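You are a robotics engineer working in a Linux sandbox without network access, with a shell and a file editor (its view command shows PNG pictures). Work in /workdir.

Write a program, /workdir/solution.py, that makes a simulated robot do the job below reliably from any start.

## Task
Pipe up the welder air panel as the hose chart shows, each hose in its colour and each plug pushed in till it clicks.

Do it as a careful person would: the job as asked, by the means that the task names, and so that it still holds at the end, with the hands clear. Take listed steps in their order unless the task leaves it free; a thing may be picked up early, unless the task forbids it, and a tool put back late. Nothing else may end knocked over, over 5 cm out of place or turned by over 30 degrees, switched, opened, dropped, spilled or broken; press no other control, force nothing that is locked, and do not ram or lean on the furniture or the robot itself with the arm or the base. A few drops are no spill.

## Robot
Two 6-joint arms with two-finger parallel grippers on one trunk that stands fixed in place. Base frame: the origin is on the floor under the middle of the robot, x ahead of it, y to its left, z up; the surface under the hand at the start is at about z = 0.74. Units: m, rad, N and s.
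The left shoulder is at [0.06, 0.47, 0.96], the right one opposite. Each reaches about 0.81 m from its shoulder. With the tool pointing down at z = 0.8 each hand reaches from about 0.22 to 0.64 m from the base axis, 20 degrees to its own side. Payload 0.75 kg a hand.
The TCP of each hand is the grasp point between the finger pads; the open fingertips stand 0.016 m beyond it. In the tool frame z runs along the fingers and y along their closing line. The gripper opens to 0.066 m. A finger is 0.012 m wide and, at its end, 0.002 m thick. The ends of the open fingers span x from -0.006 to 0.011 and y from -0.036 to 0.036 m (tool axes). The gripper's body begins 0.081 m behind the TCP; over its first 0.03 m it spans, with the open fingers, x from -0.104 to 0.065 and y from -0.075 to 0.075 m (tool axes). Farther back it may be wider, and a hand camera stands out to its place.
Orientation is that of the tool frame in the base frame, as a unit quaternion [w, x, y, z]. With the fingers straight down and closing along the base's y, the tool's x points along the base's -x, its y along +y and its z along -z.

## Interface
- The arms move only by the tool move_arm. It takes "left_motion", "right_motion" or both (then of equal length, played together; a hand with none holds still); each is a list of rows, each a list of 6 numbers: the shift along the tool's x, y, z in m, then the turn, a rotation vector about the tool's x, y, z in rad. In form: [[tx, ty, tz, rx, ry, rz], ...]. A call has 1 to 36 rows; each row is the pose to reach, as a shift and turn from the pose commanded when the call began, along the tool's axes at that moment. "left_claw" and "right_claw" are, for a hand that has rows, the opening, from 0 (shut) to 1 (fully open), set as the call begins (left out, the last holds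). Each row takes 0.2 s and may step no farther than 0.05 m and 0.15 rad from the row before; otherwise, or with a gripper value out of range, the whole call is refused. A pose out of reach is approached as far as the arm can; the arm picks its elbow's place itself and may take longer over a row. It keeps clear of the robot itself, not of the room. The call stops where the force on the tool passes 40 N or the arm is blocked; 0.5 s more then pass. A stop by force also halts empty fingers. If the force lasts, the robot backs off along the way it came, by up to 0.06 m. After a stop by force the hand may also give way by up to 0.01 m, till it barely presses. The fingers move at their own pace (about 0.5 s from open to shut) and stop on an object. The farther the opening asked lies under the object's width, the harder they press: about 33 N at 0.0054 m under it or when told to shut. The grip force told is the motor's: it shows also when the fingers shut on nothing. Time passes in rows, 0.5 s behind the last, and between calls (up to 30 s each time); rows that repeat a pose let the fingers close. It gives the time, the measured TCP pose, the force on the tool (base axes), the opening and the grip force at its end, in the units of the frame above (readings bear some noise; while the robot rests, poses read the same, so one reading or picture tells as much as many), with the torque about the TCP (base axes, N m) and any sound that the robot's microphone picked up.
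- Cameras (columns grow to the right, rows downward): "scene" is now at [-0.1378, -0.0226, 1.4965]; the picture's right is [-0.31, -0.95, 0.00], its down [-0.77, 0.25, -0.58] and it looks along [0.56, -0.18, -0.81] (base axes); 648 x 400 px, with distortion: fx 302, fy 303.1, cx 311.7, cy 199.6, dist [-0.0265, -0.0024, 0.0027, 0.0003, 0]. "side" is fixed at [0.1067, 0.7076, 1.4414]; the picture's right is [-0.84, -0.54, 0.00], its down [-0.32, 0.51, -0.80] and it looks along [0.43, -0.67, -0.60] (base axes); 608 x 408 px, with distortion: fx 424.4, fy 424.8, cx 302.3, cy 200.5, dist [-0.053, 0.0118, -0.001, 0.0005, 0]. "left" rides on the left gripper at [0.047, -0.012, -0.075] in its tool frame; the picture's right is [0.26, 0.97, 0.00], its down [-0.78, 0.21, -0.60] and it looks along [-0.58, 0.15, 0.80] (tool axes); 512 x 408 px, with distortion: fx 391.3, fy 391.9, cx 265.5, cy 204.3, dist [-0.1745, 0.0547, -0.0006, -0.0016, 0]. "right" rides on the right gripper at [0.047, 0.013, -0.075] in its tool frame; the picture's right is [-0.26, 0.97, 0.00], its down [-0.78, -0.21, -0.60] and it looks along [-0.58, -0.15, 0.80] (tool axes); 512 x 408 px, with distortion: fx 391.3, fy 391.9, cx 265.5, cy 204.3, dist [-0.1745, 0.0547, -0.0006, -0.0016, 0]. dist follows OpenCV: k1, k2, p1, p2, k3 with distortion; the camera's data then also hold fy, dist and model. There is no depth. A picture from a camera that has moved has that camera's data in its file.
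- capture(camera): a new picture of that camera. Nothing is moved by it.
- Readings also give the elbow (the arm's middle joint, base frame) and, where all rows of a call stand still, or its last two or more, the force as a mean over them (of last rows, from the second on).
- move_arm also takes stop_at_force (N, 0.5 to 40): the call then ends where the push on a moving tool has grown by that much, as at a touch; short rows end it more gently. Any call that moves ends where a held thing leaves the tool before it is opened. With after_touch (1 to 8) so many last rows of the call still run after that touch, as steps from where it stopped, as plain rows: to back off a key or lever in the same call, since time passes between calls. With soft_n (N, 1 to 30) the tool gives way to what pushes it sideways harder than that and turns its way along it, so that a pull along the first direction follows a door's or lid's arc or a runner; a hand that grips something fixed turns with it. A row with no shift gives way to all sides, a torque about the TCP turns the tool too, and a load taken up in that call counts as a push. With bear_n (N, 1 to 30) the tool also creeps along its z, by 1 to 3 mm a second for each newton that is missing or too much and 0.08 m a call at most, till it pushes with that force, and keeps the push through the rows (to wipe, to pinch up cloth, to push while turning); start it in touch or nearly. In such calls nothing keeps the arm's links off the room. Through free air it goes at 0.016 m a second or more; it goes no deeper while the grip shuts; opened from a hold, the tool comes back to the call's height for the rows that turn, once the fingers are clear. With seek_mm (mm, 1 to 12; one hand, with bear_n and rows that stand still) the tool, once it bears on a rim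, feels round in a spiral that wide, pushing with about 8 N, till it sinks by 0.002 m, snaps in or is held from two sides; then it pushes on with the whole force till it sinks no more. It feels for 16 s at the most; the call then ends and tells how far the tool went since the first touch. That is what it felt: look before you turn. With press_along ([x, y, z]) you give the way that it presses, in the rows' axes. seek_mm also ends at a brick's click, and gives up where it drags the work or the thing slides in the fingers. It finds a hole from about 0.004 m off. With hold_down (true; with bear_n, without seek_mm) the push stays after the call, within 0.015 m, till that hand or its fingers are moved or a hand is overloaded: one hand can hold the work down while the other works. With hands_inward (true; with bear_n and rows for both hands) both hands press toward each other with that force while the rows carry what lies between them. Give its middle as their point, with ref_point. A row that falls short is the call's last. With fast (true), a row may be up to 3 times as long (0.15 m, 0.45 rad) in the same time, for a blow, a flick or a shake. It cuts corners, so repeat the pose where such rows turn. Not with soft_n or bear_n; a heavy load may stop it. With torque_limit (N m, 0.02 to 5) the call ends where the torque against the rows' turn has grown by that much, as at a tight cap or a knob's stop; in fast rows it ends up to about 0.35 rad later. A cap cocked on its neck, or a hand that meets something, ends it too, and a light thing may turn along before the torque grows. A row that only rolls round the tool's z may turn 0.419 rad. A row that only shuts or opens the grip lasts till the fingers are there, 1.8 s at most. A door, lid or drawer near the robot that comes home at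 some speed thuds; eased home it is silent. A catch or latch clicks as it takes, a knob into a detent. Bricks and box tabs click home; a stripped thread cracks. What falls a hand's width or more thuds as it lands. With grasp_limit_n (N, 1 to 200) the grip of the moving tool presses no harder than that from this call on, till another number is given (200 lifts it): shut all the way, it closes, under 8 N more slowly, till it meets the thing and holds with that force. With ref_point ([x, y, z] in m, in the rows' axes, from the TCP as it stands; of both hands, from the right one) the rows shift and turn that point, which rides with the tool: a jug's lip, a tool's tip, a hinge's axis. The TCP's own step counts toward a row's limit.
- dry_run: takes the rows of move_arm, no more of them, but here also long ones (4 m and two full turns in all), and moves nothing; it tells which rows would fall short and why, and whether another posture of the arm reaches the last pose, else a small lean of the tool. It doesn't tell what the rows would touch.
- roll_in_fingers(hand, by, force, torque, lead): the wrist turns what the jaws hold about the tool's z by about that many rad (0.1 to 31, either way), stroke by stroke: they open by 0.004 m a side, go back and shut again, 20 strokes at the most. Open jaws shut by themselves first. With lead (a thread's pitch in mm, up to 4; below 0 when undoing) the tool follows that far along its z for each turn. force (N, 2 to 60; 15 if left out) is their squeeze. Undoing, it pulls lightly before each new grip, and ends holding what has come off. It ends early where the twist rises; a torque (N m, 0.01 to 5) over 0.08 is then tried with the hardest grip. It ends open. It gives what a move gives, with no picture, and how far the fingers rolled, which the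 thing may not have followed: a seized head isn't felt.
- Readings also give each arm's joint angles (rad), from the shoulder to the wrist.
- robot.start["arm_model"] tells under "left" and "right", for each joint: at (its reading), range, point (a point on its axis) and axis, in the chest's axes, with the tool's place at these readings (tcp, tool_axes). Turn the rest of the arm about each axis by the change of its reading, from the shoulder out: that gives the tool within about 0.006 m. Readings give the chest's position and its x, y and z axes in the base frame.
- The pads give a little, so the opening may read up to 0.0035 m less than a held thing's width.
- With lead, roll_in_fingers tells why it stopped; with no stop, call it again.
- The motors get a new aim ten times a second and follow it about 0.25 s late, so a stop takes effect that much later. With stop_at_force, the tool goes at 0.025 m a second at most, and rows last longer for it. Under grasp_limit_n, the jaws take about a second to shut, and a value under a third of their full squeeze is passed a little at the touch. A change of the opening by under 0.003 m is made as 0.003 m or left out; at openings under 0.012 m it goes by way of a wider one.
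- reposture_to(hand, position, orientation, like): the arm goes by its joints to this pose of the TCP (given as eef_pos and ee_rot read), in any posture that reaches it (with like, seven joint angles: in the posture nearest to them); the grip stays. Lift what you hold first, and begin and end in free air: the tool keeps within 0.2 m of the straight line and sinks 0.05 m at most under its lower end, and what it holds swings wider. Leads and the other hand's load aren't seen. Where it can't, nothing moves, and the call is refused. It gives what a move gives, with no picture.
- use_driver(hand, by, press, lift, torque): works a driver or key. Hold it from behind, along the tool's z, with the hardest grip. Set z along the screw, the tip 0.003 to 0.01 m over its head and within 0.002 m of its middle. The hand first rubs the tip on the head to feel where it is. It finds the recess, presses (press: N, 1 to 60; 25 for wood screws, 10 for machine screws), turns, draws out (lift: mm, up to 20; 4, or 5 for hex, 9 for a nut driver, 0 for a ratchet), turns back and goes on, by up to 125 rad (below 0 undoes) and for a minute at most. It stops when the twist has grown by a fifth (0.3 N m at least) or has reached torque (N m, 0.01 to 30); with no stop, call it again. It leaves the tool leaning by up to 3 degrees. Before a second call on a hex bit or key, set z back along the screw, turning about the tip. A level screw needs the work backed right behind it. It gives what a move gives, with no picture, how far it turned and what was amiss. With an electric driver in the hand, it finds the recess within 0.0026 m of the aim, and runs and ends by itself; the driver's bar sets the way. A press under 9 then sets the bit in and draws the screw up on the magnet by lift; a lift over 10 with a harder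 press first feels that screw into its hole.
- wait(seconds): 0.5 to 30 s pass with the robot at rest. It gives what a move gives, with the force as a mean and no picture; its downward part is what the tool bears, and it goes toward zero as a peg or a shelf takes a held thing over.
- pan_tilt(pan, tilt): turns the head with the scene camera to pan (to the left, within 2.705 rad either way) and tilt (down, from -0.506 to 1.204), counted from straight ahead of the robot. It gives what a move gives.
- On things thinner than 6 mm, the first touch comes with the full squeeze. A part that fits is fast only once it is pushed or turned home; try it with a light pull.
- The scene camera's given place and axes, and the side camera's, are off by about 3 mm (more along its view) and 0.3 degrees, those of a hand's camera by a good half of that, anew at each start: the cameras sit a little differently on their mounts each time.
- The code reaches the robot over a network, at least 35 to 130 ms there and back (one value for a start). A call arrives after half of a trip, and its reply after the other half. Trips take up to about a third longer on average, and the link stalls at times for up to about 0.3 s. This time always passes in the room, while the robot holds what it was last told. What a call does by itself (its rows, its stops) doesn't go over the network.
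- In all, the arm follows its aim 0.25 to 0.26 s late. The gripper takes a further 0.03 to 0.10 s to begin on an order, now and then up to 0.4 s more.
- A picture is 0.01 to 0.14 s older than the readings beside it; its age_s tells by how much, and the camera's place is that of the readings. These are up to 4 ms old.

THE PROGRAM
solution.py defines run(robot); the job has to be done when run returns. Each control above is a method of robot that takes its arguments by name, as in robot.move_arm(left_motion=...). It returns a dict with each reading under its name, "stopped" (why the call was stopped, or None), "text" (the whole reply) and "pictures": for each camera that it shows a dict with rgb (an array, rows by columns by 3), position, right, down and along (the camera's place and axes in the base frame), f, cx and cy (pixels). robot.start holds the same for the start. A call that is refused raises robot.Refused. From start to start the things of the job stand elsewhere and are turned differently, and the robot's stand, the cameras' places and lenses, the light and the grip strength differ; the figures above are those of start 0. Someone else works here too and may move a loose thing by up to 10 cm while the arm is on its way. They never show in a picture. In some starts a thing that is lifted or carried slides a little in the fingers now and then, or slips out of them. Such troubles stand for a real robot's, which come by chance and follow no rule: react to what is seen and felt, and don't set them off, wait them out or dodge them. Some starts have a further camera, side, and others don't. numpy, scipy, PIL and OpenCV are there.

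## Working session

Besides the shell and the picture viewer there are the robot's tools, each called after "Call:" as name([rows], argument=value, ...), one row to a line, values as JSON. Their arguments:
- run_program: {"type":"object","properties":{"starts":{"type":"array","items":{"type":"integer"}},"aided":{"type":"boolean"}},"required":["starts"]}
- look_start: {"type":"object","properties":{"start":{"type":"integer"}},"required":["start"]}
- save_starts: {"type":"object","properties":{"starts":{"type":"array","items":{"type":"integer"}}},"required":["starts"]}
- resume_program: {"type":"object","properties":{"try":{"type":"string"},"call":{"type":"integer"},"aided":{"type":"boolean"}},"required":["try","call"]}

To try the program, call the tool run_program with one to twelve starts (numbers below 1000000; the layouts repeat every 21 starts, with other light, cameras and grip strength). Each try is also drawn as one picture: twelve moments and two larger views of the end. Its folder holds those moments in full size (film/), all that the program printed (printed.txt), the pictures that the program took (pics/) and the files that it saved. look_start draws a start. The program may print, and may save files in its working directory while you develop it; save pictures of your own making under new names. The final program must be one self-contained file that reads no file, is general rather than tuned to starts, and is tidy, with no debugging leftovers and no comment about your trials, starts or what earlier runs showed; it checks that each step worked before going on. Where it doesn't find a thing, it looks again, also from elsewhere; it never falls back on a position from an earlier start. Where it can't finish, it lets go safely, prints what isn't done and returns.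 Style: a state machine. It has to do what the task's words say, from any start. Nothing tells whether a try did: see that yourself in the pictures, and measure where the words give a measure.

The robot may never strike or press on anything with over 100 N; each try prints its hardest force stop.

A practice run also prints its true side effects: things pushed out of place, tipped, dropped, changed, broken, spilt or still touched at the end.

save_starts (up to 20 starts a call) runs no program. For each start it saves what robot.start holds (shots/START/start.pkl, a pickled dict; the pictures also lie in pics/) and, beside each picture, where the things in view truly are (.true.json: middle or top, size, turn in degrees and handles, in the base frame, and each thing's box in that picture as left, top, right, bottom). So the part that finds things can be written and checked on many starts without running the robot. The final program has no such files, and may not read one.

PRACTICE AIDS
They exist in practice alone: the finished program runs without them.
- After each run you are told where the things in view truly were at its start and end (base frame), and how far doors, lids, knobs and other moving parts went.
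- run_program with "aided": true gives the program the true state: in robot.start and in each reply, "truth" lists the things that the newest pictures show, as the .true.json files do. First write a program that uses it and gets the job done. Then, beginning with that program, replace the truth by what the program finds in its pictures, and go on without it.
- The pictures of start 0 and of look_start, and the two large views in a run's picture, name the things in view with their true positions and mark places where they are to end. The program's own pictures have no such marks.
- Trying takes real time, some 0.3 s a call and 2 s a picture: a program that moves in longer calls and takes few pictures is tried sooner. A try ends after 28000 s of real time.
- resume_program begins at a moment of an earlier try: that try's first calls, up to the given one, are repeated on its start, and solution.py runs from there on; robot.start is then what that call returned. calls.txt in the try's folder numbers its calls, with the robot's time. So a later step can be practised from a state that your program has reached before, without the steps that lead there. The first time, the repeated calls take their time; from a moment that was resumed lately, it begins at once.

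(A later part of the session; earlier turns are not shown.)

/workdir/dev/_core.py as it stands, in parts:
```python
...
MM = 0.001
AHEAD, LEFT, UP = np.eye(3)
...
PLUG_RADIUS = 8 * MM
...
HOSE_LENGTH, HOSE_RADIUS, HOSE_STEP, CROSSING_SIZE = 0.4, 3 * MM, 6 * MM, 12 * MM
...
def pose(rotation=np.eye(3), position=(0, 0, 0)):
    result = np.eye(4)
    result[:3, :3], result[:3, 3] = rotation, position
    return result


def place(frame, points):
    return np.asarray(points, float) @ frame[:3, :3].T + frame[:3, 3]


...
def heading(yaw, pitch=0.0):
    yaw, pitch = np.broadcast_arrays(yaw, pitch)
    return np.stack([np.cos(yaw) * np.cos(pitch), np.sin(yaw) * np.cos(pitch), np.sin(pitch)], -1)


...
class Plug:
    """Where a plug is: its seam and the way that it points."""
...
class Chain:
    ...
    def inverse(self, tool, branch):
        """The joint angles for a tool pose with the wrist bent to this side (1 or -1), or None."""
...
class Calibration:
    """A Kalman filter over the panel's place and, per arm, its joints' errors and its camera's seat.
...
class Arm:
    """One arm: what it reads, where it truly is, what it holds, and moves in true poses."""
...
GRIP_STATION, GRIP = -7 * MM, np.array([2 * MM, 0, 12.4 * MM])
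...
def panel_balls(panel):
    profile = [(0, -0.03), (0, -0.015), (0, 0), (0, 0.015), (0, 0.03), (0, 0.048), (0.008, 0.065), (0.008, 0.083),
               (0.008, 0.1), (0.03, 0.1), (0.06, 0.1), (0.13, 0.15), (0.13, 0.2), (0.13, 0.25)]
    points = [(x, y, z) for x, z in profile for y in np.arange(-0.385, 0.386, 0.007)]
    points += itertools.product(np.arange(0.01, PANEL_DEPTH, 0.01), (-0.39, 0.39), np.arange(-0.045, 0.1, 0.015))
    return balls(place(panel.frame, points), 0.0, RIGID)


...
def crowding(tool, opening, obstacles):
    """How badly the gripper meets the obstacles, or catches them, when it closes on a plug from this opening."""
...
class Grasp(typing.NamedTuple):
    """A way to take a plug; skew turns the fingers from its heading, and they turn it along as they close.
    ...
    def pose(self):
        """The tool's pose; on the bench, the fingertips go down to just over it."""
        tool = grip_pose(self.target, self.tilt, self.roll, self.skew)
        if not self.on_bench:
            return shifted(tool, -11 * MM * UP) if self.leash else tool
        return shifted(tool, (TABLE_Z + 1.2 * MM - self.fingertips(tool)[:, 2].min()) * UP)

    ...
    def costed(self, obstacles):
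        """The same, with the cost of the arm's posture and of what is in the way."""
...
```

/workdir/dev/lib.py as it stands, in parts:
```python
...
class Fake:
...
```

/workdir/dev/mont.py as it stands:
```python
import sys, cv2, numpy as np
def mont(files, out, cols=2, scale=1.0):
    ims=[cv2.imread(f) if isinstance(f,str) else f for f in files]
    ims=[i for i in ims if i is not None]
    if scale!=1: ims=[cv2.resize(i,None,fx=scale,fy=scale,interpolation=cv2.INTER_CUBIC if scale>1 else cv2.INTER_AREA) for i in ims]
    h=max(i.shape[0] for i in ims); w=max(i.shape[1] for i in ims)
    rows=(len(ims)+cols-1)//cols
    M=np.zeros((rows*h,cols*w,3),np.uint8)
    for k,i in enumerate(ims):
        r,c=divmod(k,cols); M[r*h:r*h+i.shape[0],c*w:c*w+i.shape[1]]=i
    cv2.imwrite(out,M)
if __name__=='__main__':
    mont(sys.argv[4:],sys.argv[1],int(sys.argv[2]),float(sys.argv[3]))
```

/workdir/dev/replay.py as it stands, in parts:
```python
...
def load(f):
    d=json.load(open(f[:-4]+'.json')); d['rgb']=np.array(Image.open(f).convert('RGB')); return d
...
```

```bash
cd /workdir/dev; cat > x237b.py <<'P'
from lib import *
keepv,state=pickle.load(open('x237.pkl','rb'))
st=pickle.load(open('/workdir/shots/237/start.pkl','rb'))
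arm=Arm(Fake(st),'right'); cal=Calibration(state[:4]); cal.state=state; arm.calibration=cal
c,sp,panel=keepv[1]; obs=panel_balls(panel)
out=[]
for spot in sp:
  for flip in (0,np.pi):
    s=spot+[0,0,0,flip]; axis=heading(s[3]); target=Plug('red',s[:3]+(PLUG_RADIUS-HOSE_RADIUS)*UP-GRIP_STATION*axis,axis)
    for tilt,skew,br in itertools.product((0.7,0.85,0.95,1.05,1.15,1.25),(0,-.4,.4,-.75,.75),(1,-1)):
        g=Grasp(0,arm,br,tilt,0.0,skew,0.03,target,MM); tool=g.pose(); q=arm.chain.inverse(tool,br)
        if q is None: continue
        out.append((round(g.costed(obs).cost,1),round(float(crowding(tool,0.03,obs)),1),tilt,skew,br,int(np.degrees(s[3])),spot[:2].round(3).tolist(),q.round(2).tolist(),round(float(place(tool,[-0.104,0,-0.081])[2]),3),round(float(place(tool,[0.065,0,-0.081])[2]),3)))
out.sort(key=lambda o:(o[0],o[2])); print(len(out))
for o in out[:30]: print(o)
P
python x237b.py
```

```text
54
(np.float64(inf), 0.0, 0.85, -0.4, 1, 24, [0.81, -0.553], [-0.14, 1.38, 0.42, 0.25, 0.51, -0.33], 0.889, 0.762)
(np.float64(inf), 0.0, 0.85, -0.4, -1, 24, [0.81, -0.553], [-0.14, 1.38, 0.42, -2.89, -0.51, 2.81], 0.889, 0.762)
(inf, inf, 0.85, -0.75, 1, 24, [0.81, -0.553], [-0.05, 1.45, 0.29, -0.37, 0.61, 0.49], 0.889, 0.762)
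(inf, inf, 0.85, -0.75, -1, 24, [0.81, -0.553], [-0.05, 1.45, 0.29, 2.77, -0.61, -2.65], 0.889, 0.762)
(np.float64(inf), 0.0, 0.85, 0.75, 1, 299, [0.798, -0.589], [-0.12, 1.31, 0.57, -0.31, 0.44, 0.4], 0.889, 0.762)
(np.float64(inf), 0.0, 0.85, 0.75, -1, 299, [0.798, -0.589], [-0.12, 1.31, 0.57, 2.83, -0.44, -2.74], 0.889, 0.762)
(np.float64(inf), 0.0, 0.95, -0.4, 1, 24, [0.81, -0.553], [-0.15, 1.3, 0.64, 0.49, 0.29, -0.57], 0.888, 0.751)
(np.float64(inf), 0.0, 0.95, -0.4, -1, 24, [0.81, -0.553], [-0.15, 1.3, 0.64, -2.65, -0.29, 2.57], 0.888, 0.751)
(inf, inf, 0.95, -0.75, 1, 24, [0.81, -0.553], [-0.05, 1.33, 0.58, -0.67, 0.38, 0.81], 0.888, 0.751)
(inf, inf, 0.95, -0.75, -1, 24, [0.81, -0.553], [-0.05, 1.33, 0.58, 2.47, -0.38, -2.34], 0.888, 0.751)
(inf, inf, 0.95, 0.75, 1, 299, [0.798, -0.589], [-0.12, 1.26, 0.73, -0.61, 0.25, 0.7], 0.888, 0.751)
(inf, inf, 0.95, 0.75, -1, 299, [0.798, -0.589], [-0.12, 1.26, 0.73, 2.53, -0.25, -2.44], 0.888, 0.751)
(np.float64(inf), 0.0, 0.95, 0.75, 1, 299, [0.808, -0.609], [-0.15, 1.35, 0.54, -0.38, 0.33, 0.44], 0.888, 0.751)
(np.float64(inf), 0.0, 0.95, 0.75, -1, 299, [0.808, -0.609], [-0.15, 1.35, 0.54, 2.76, -0.33, -2.7], 0.888, 0.751)
(np.float64(inf), 0.0, 0.95, -0.75, 1, 59, [0.798, -0.561], [-0.24, 1.36, 0.53, 0.89, 0.57, -1.14], 0.888, 0.751)
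(np.float64(inf), 0.0, 0.95, -0.75, -1, 59, [0.798, -0.561], [-0.24, 1.36, 0.53, -2.25, -0.57, 2.0], 0.888, 0.751)
(np.float64(inf), 0.0, 1.05, -0.4, 1, 24, [0.81, -0.553], [-0.15, 1.28, 0.75, 1.15, 0.16, -1.23], 0.886, 0.74)
(np.float64(inf), 0.0, 1.05, -0.4, -1, 24, [0.81, -0.553], [-0.15, 1.28, 0.75, -1.99, -0.16, 1.91], 0.886, 0.74)
(inf, inf, 1.05, -0.75, 1, 24, [0.81, -0.553], [-0.04, 1.3, 0.7, -1.19, 0.27, 1.32], 0.886, 0.74)
(inf, inf, 1.05, -0.75, -1, 24, [0.81, -0.553], [-0.04, 1.3, 0.7, 1.96, -0.27, -1.82], 0.886, 0.74)
(inf, inf, 1.05, 0.4, 1, 299, [0.798, -0.589], [-0.01, 1.42, 0.45, -1.09, 0.62, 1.36], 0.886, 0.74)
(inf, inf, 1.05, 0.4, -1, 299, [0.798, -0.589], [-0.01, 1.42, 0.45, 2.05, -0.62, -1.79], 0.886, 0.74)
(inf, inf, 1.05, 0.75, 1, 299, [0.798, -0.589], [-0.12, 1.25, 0.83, -1.4, 0.16, 1.49], 0.886, 0.74)
(inf, inf, 1.05, 0.75, -1, 299, [0.798, -0.589], [-0.12, 1.25, 0.83, 1.74, -0.16, -1.65], 0.886, 0.74)
(np.float64(inf), 0.0, 1.05, 0.75, 1, 299, [0.808, -0.609], [-0.15, 1.32, 0.68, -0.9, 0.17, 0.97], 0.886, 0.74)
(np.float64(inf), 0.0, 1.05, 0.75, -1, 299, [0.808, -0.609], [-0.15, 1.32, 0.68, 2.24, -0.17, -2.17], 0.886, 0.74)
(np.float64(inf), 0.0, 1.05, -0.75, 1, 59, [0.798, -0.561], [-0.25, 1.33, 0.65, 1.22, 0.5, -1.47], 0.886, 0.74)
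(np.float64(inf), 0.0, 1.05, -0.75, -1, 59, [0.798, -0.561], [-0.25, 1.33, 0.65, -1.92, -0.5, 1.67], 0.886, 0.74)
(np.float64(inf), 0.0, 1.15, -0.4, 1, 24, [0.81, -0.553], [-0.15, 1.29, 0.81, 2.14, 0.19, -2.22], 0.883, 0.728)
(np.float64(inf), 0.0, 1.15, -0.4, -1, 24, [0.81, -0.553], [-0.15, 1.29, 0.81, -1.0, -0.19, 0.92], 0.883, 0.728)
```

View /workdir/pics/a.png

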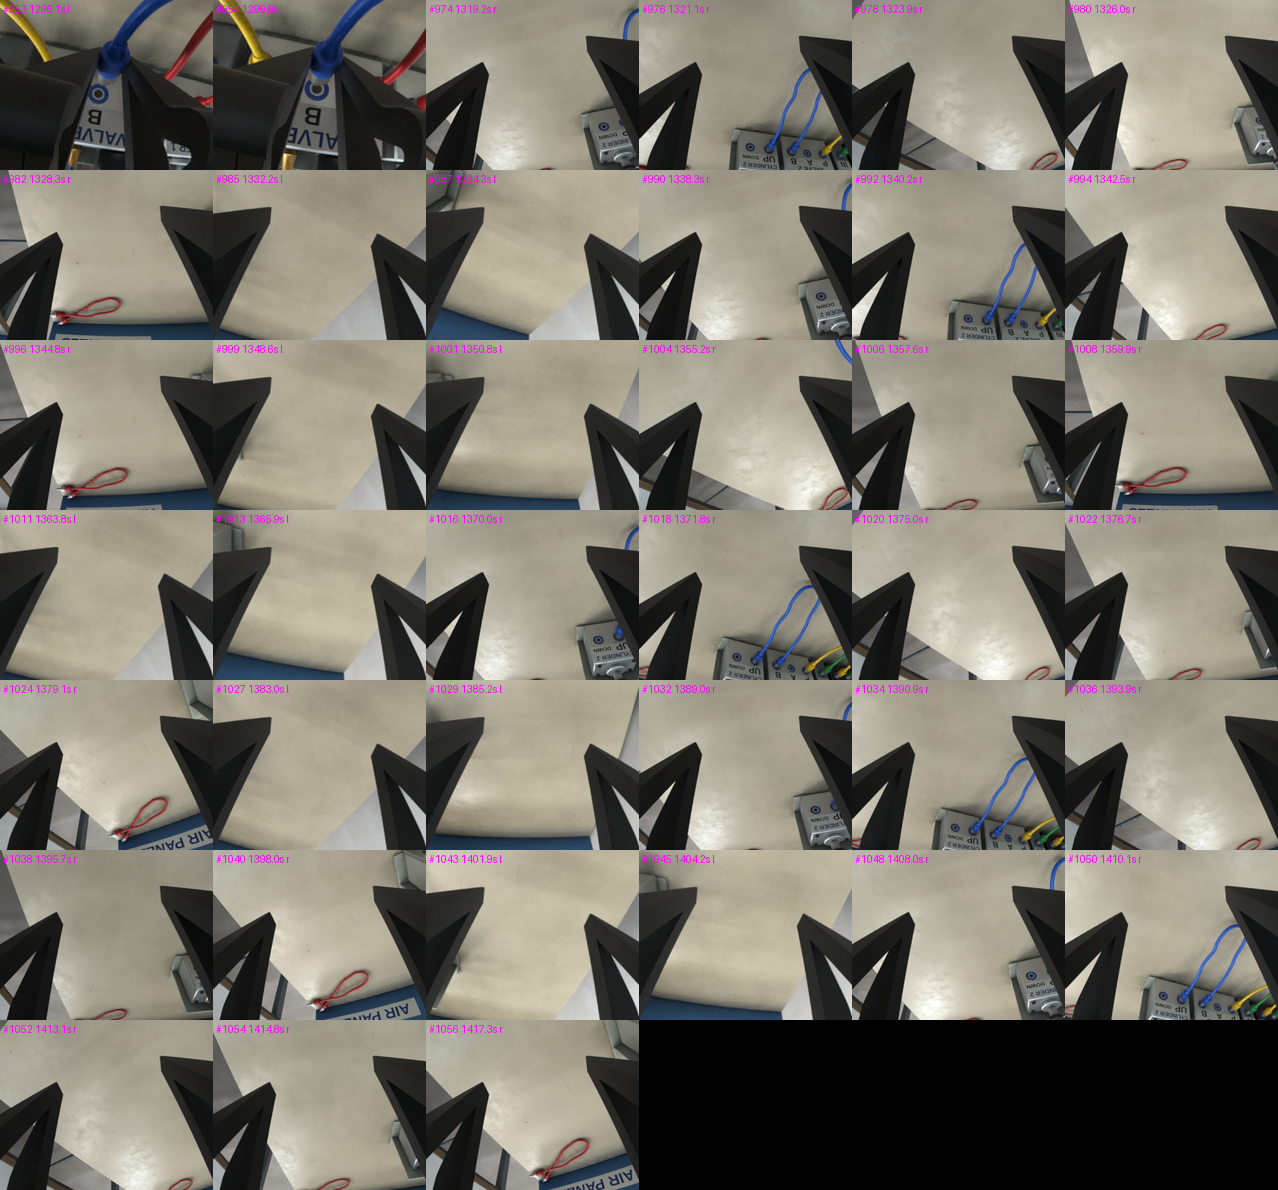

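```bash
cd /workdir; cmp solution.py runs/052_start348/solution.py && echo "same file"; cat dev/closeups.py; python dev/closeups.py $(cd runs; ls -d 052_*); grep -h "Not done" runs/052_*/printed.txt; grep -l "slipped" runs/052_*/printed.txt
```

```text
same file
import sys,glob,json
import numpy as np
from PIL import Image, ImageDraw
runs=sys.argv[1:]
tiles=[]
for r in runs:
    fs=sorted(glob.glob(f'/workdir/runs/{r}/pics/*_right.png'),key=lambda f:int(f.split('/')[-1].split('_')[0]))[-6:]
    info=[(json.load(open(f[:-4]+'.json')),f) for f in fs]
    def y(d):
        p=d.get('position') or d.get('pos'); return p[1]
    f=min(info,key=lambda e:y(e[0]))[1]
    im=Image.open(f).convert('RGB').resize((426,340),Image.LANCZOS)
    ImageDraw.Draw(im).text((3,3),r+' '+f.split('/')[-1],fill=(255,0,255)); tiles.append(im)
S=Image.new('RGB',(426*3,340*((len(tiles)+2)//3)))
for k,t in enumerate(tiles): S.paste(t,(426*(k%3),340*(k//3)))
S.save('/workdir/pics/close.png')
Not done: the red plug for port 16 is not plugged in.
Not done: the red plug for port 13 is not plugged in.
runs/052_start230/printed.txt
runs/052_start235/printed.txt
```

View /workdir/pics/close.png

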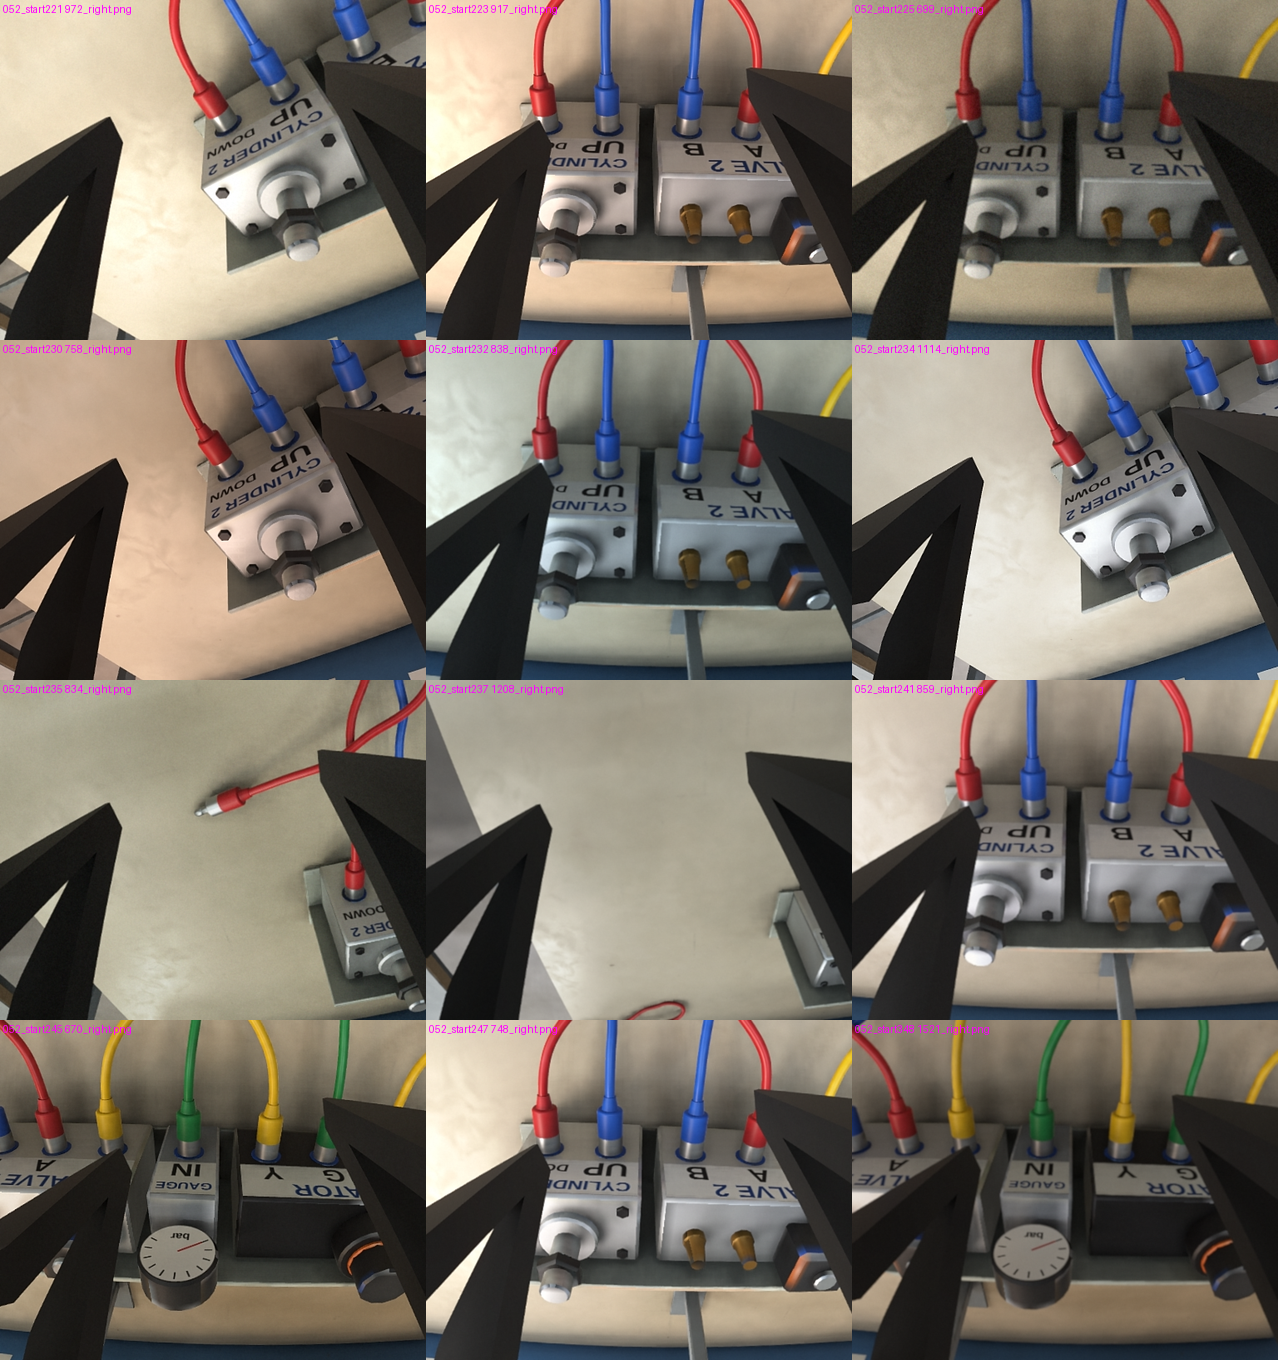

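```bash
cd /workdir; python - <<'P'
import glob,json
from PIL import Image, ImageDraw
def key(f): return int(f.split('/')[-1].split('_')[0])
S=Image.new('RGB',(426*3,340*2))
for k,r in enumerate(['052_start235','052_start245','052_start348']):
    fs=[f for f in sorted(glob.glob(f'runs/{r}/pics/*.png'),key=key) if 'scene' not in f][-9:]
    fs=sorted(fs,key=lambda f:json.load(open(f[:-4]+'.json'))['position'][1])[:2]
    for j,f in enumerate(fs):
        im=Image.open(f).convert('RGB').resize((426,340),Image.LANCZOS); ImageDraw.Draw(im).text((3,3),r+' '+f.split('/')[-1],fill=(255,0,255)); S.paste(im,(426*k,340*j))
    print(r,max(key(f) for f in glob.glob(f'runs/{r}/pics/*.png')),fs)
S.save('pics/close.png')
P
```

```text
052_start235 1079 ['runs/052_start235/pics/1077_right.png', 'runs/052_start235/pics/1079_right.png']
052_start245 684 ['runs/052_start245/pics/666_right.png', 'runs/052_start245/pics/670_right.png']
052_start348 1534 ['runs/052_start348/pics/1517_right.png', 'runs/052_start348/pics/1521_right.png']
```

View /workdir/pics/close.png

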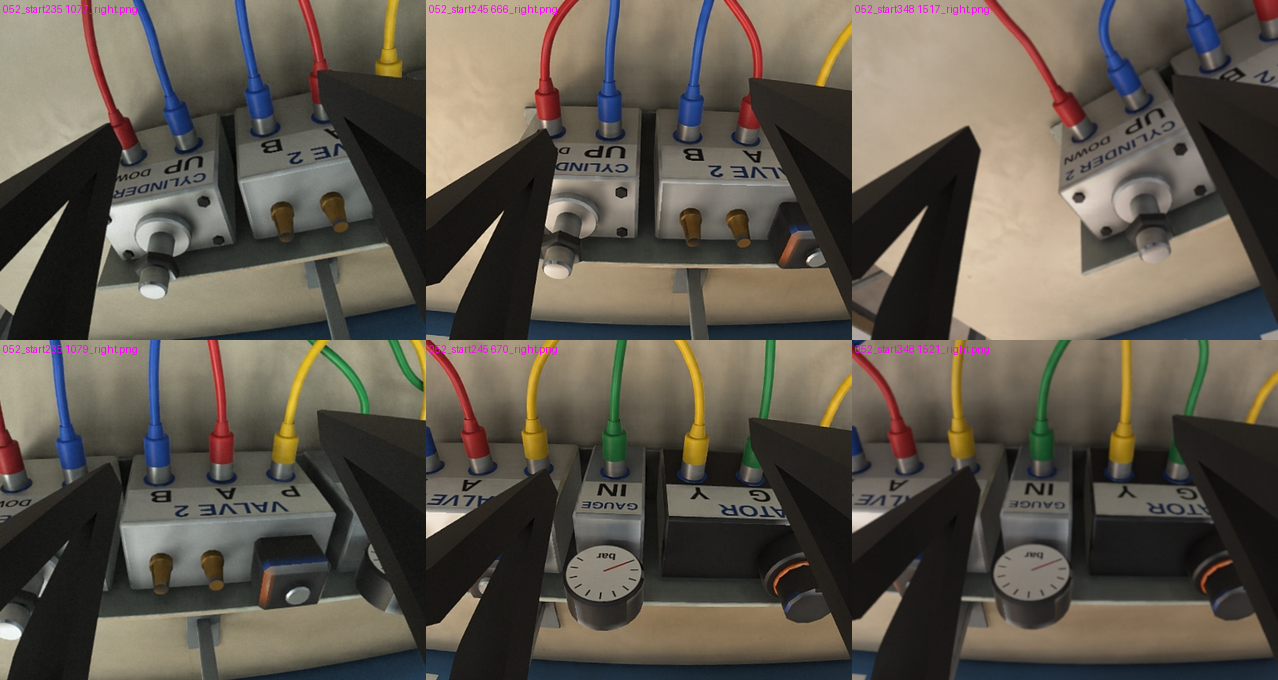

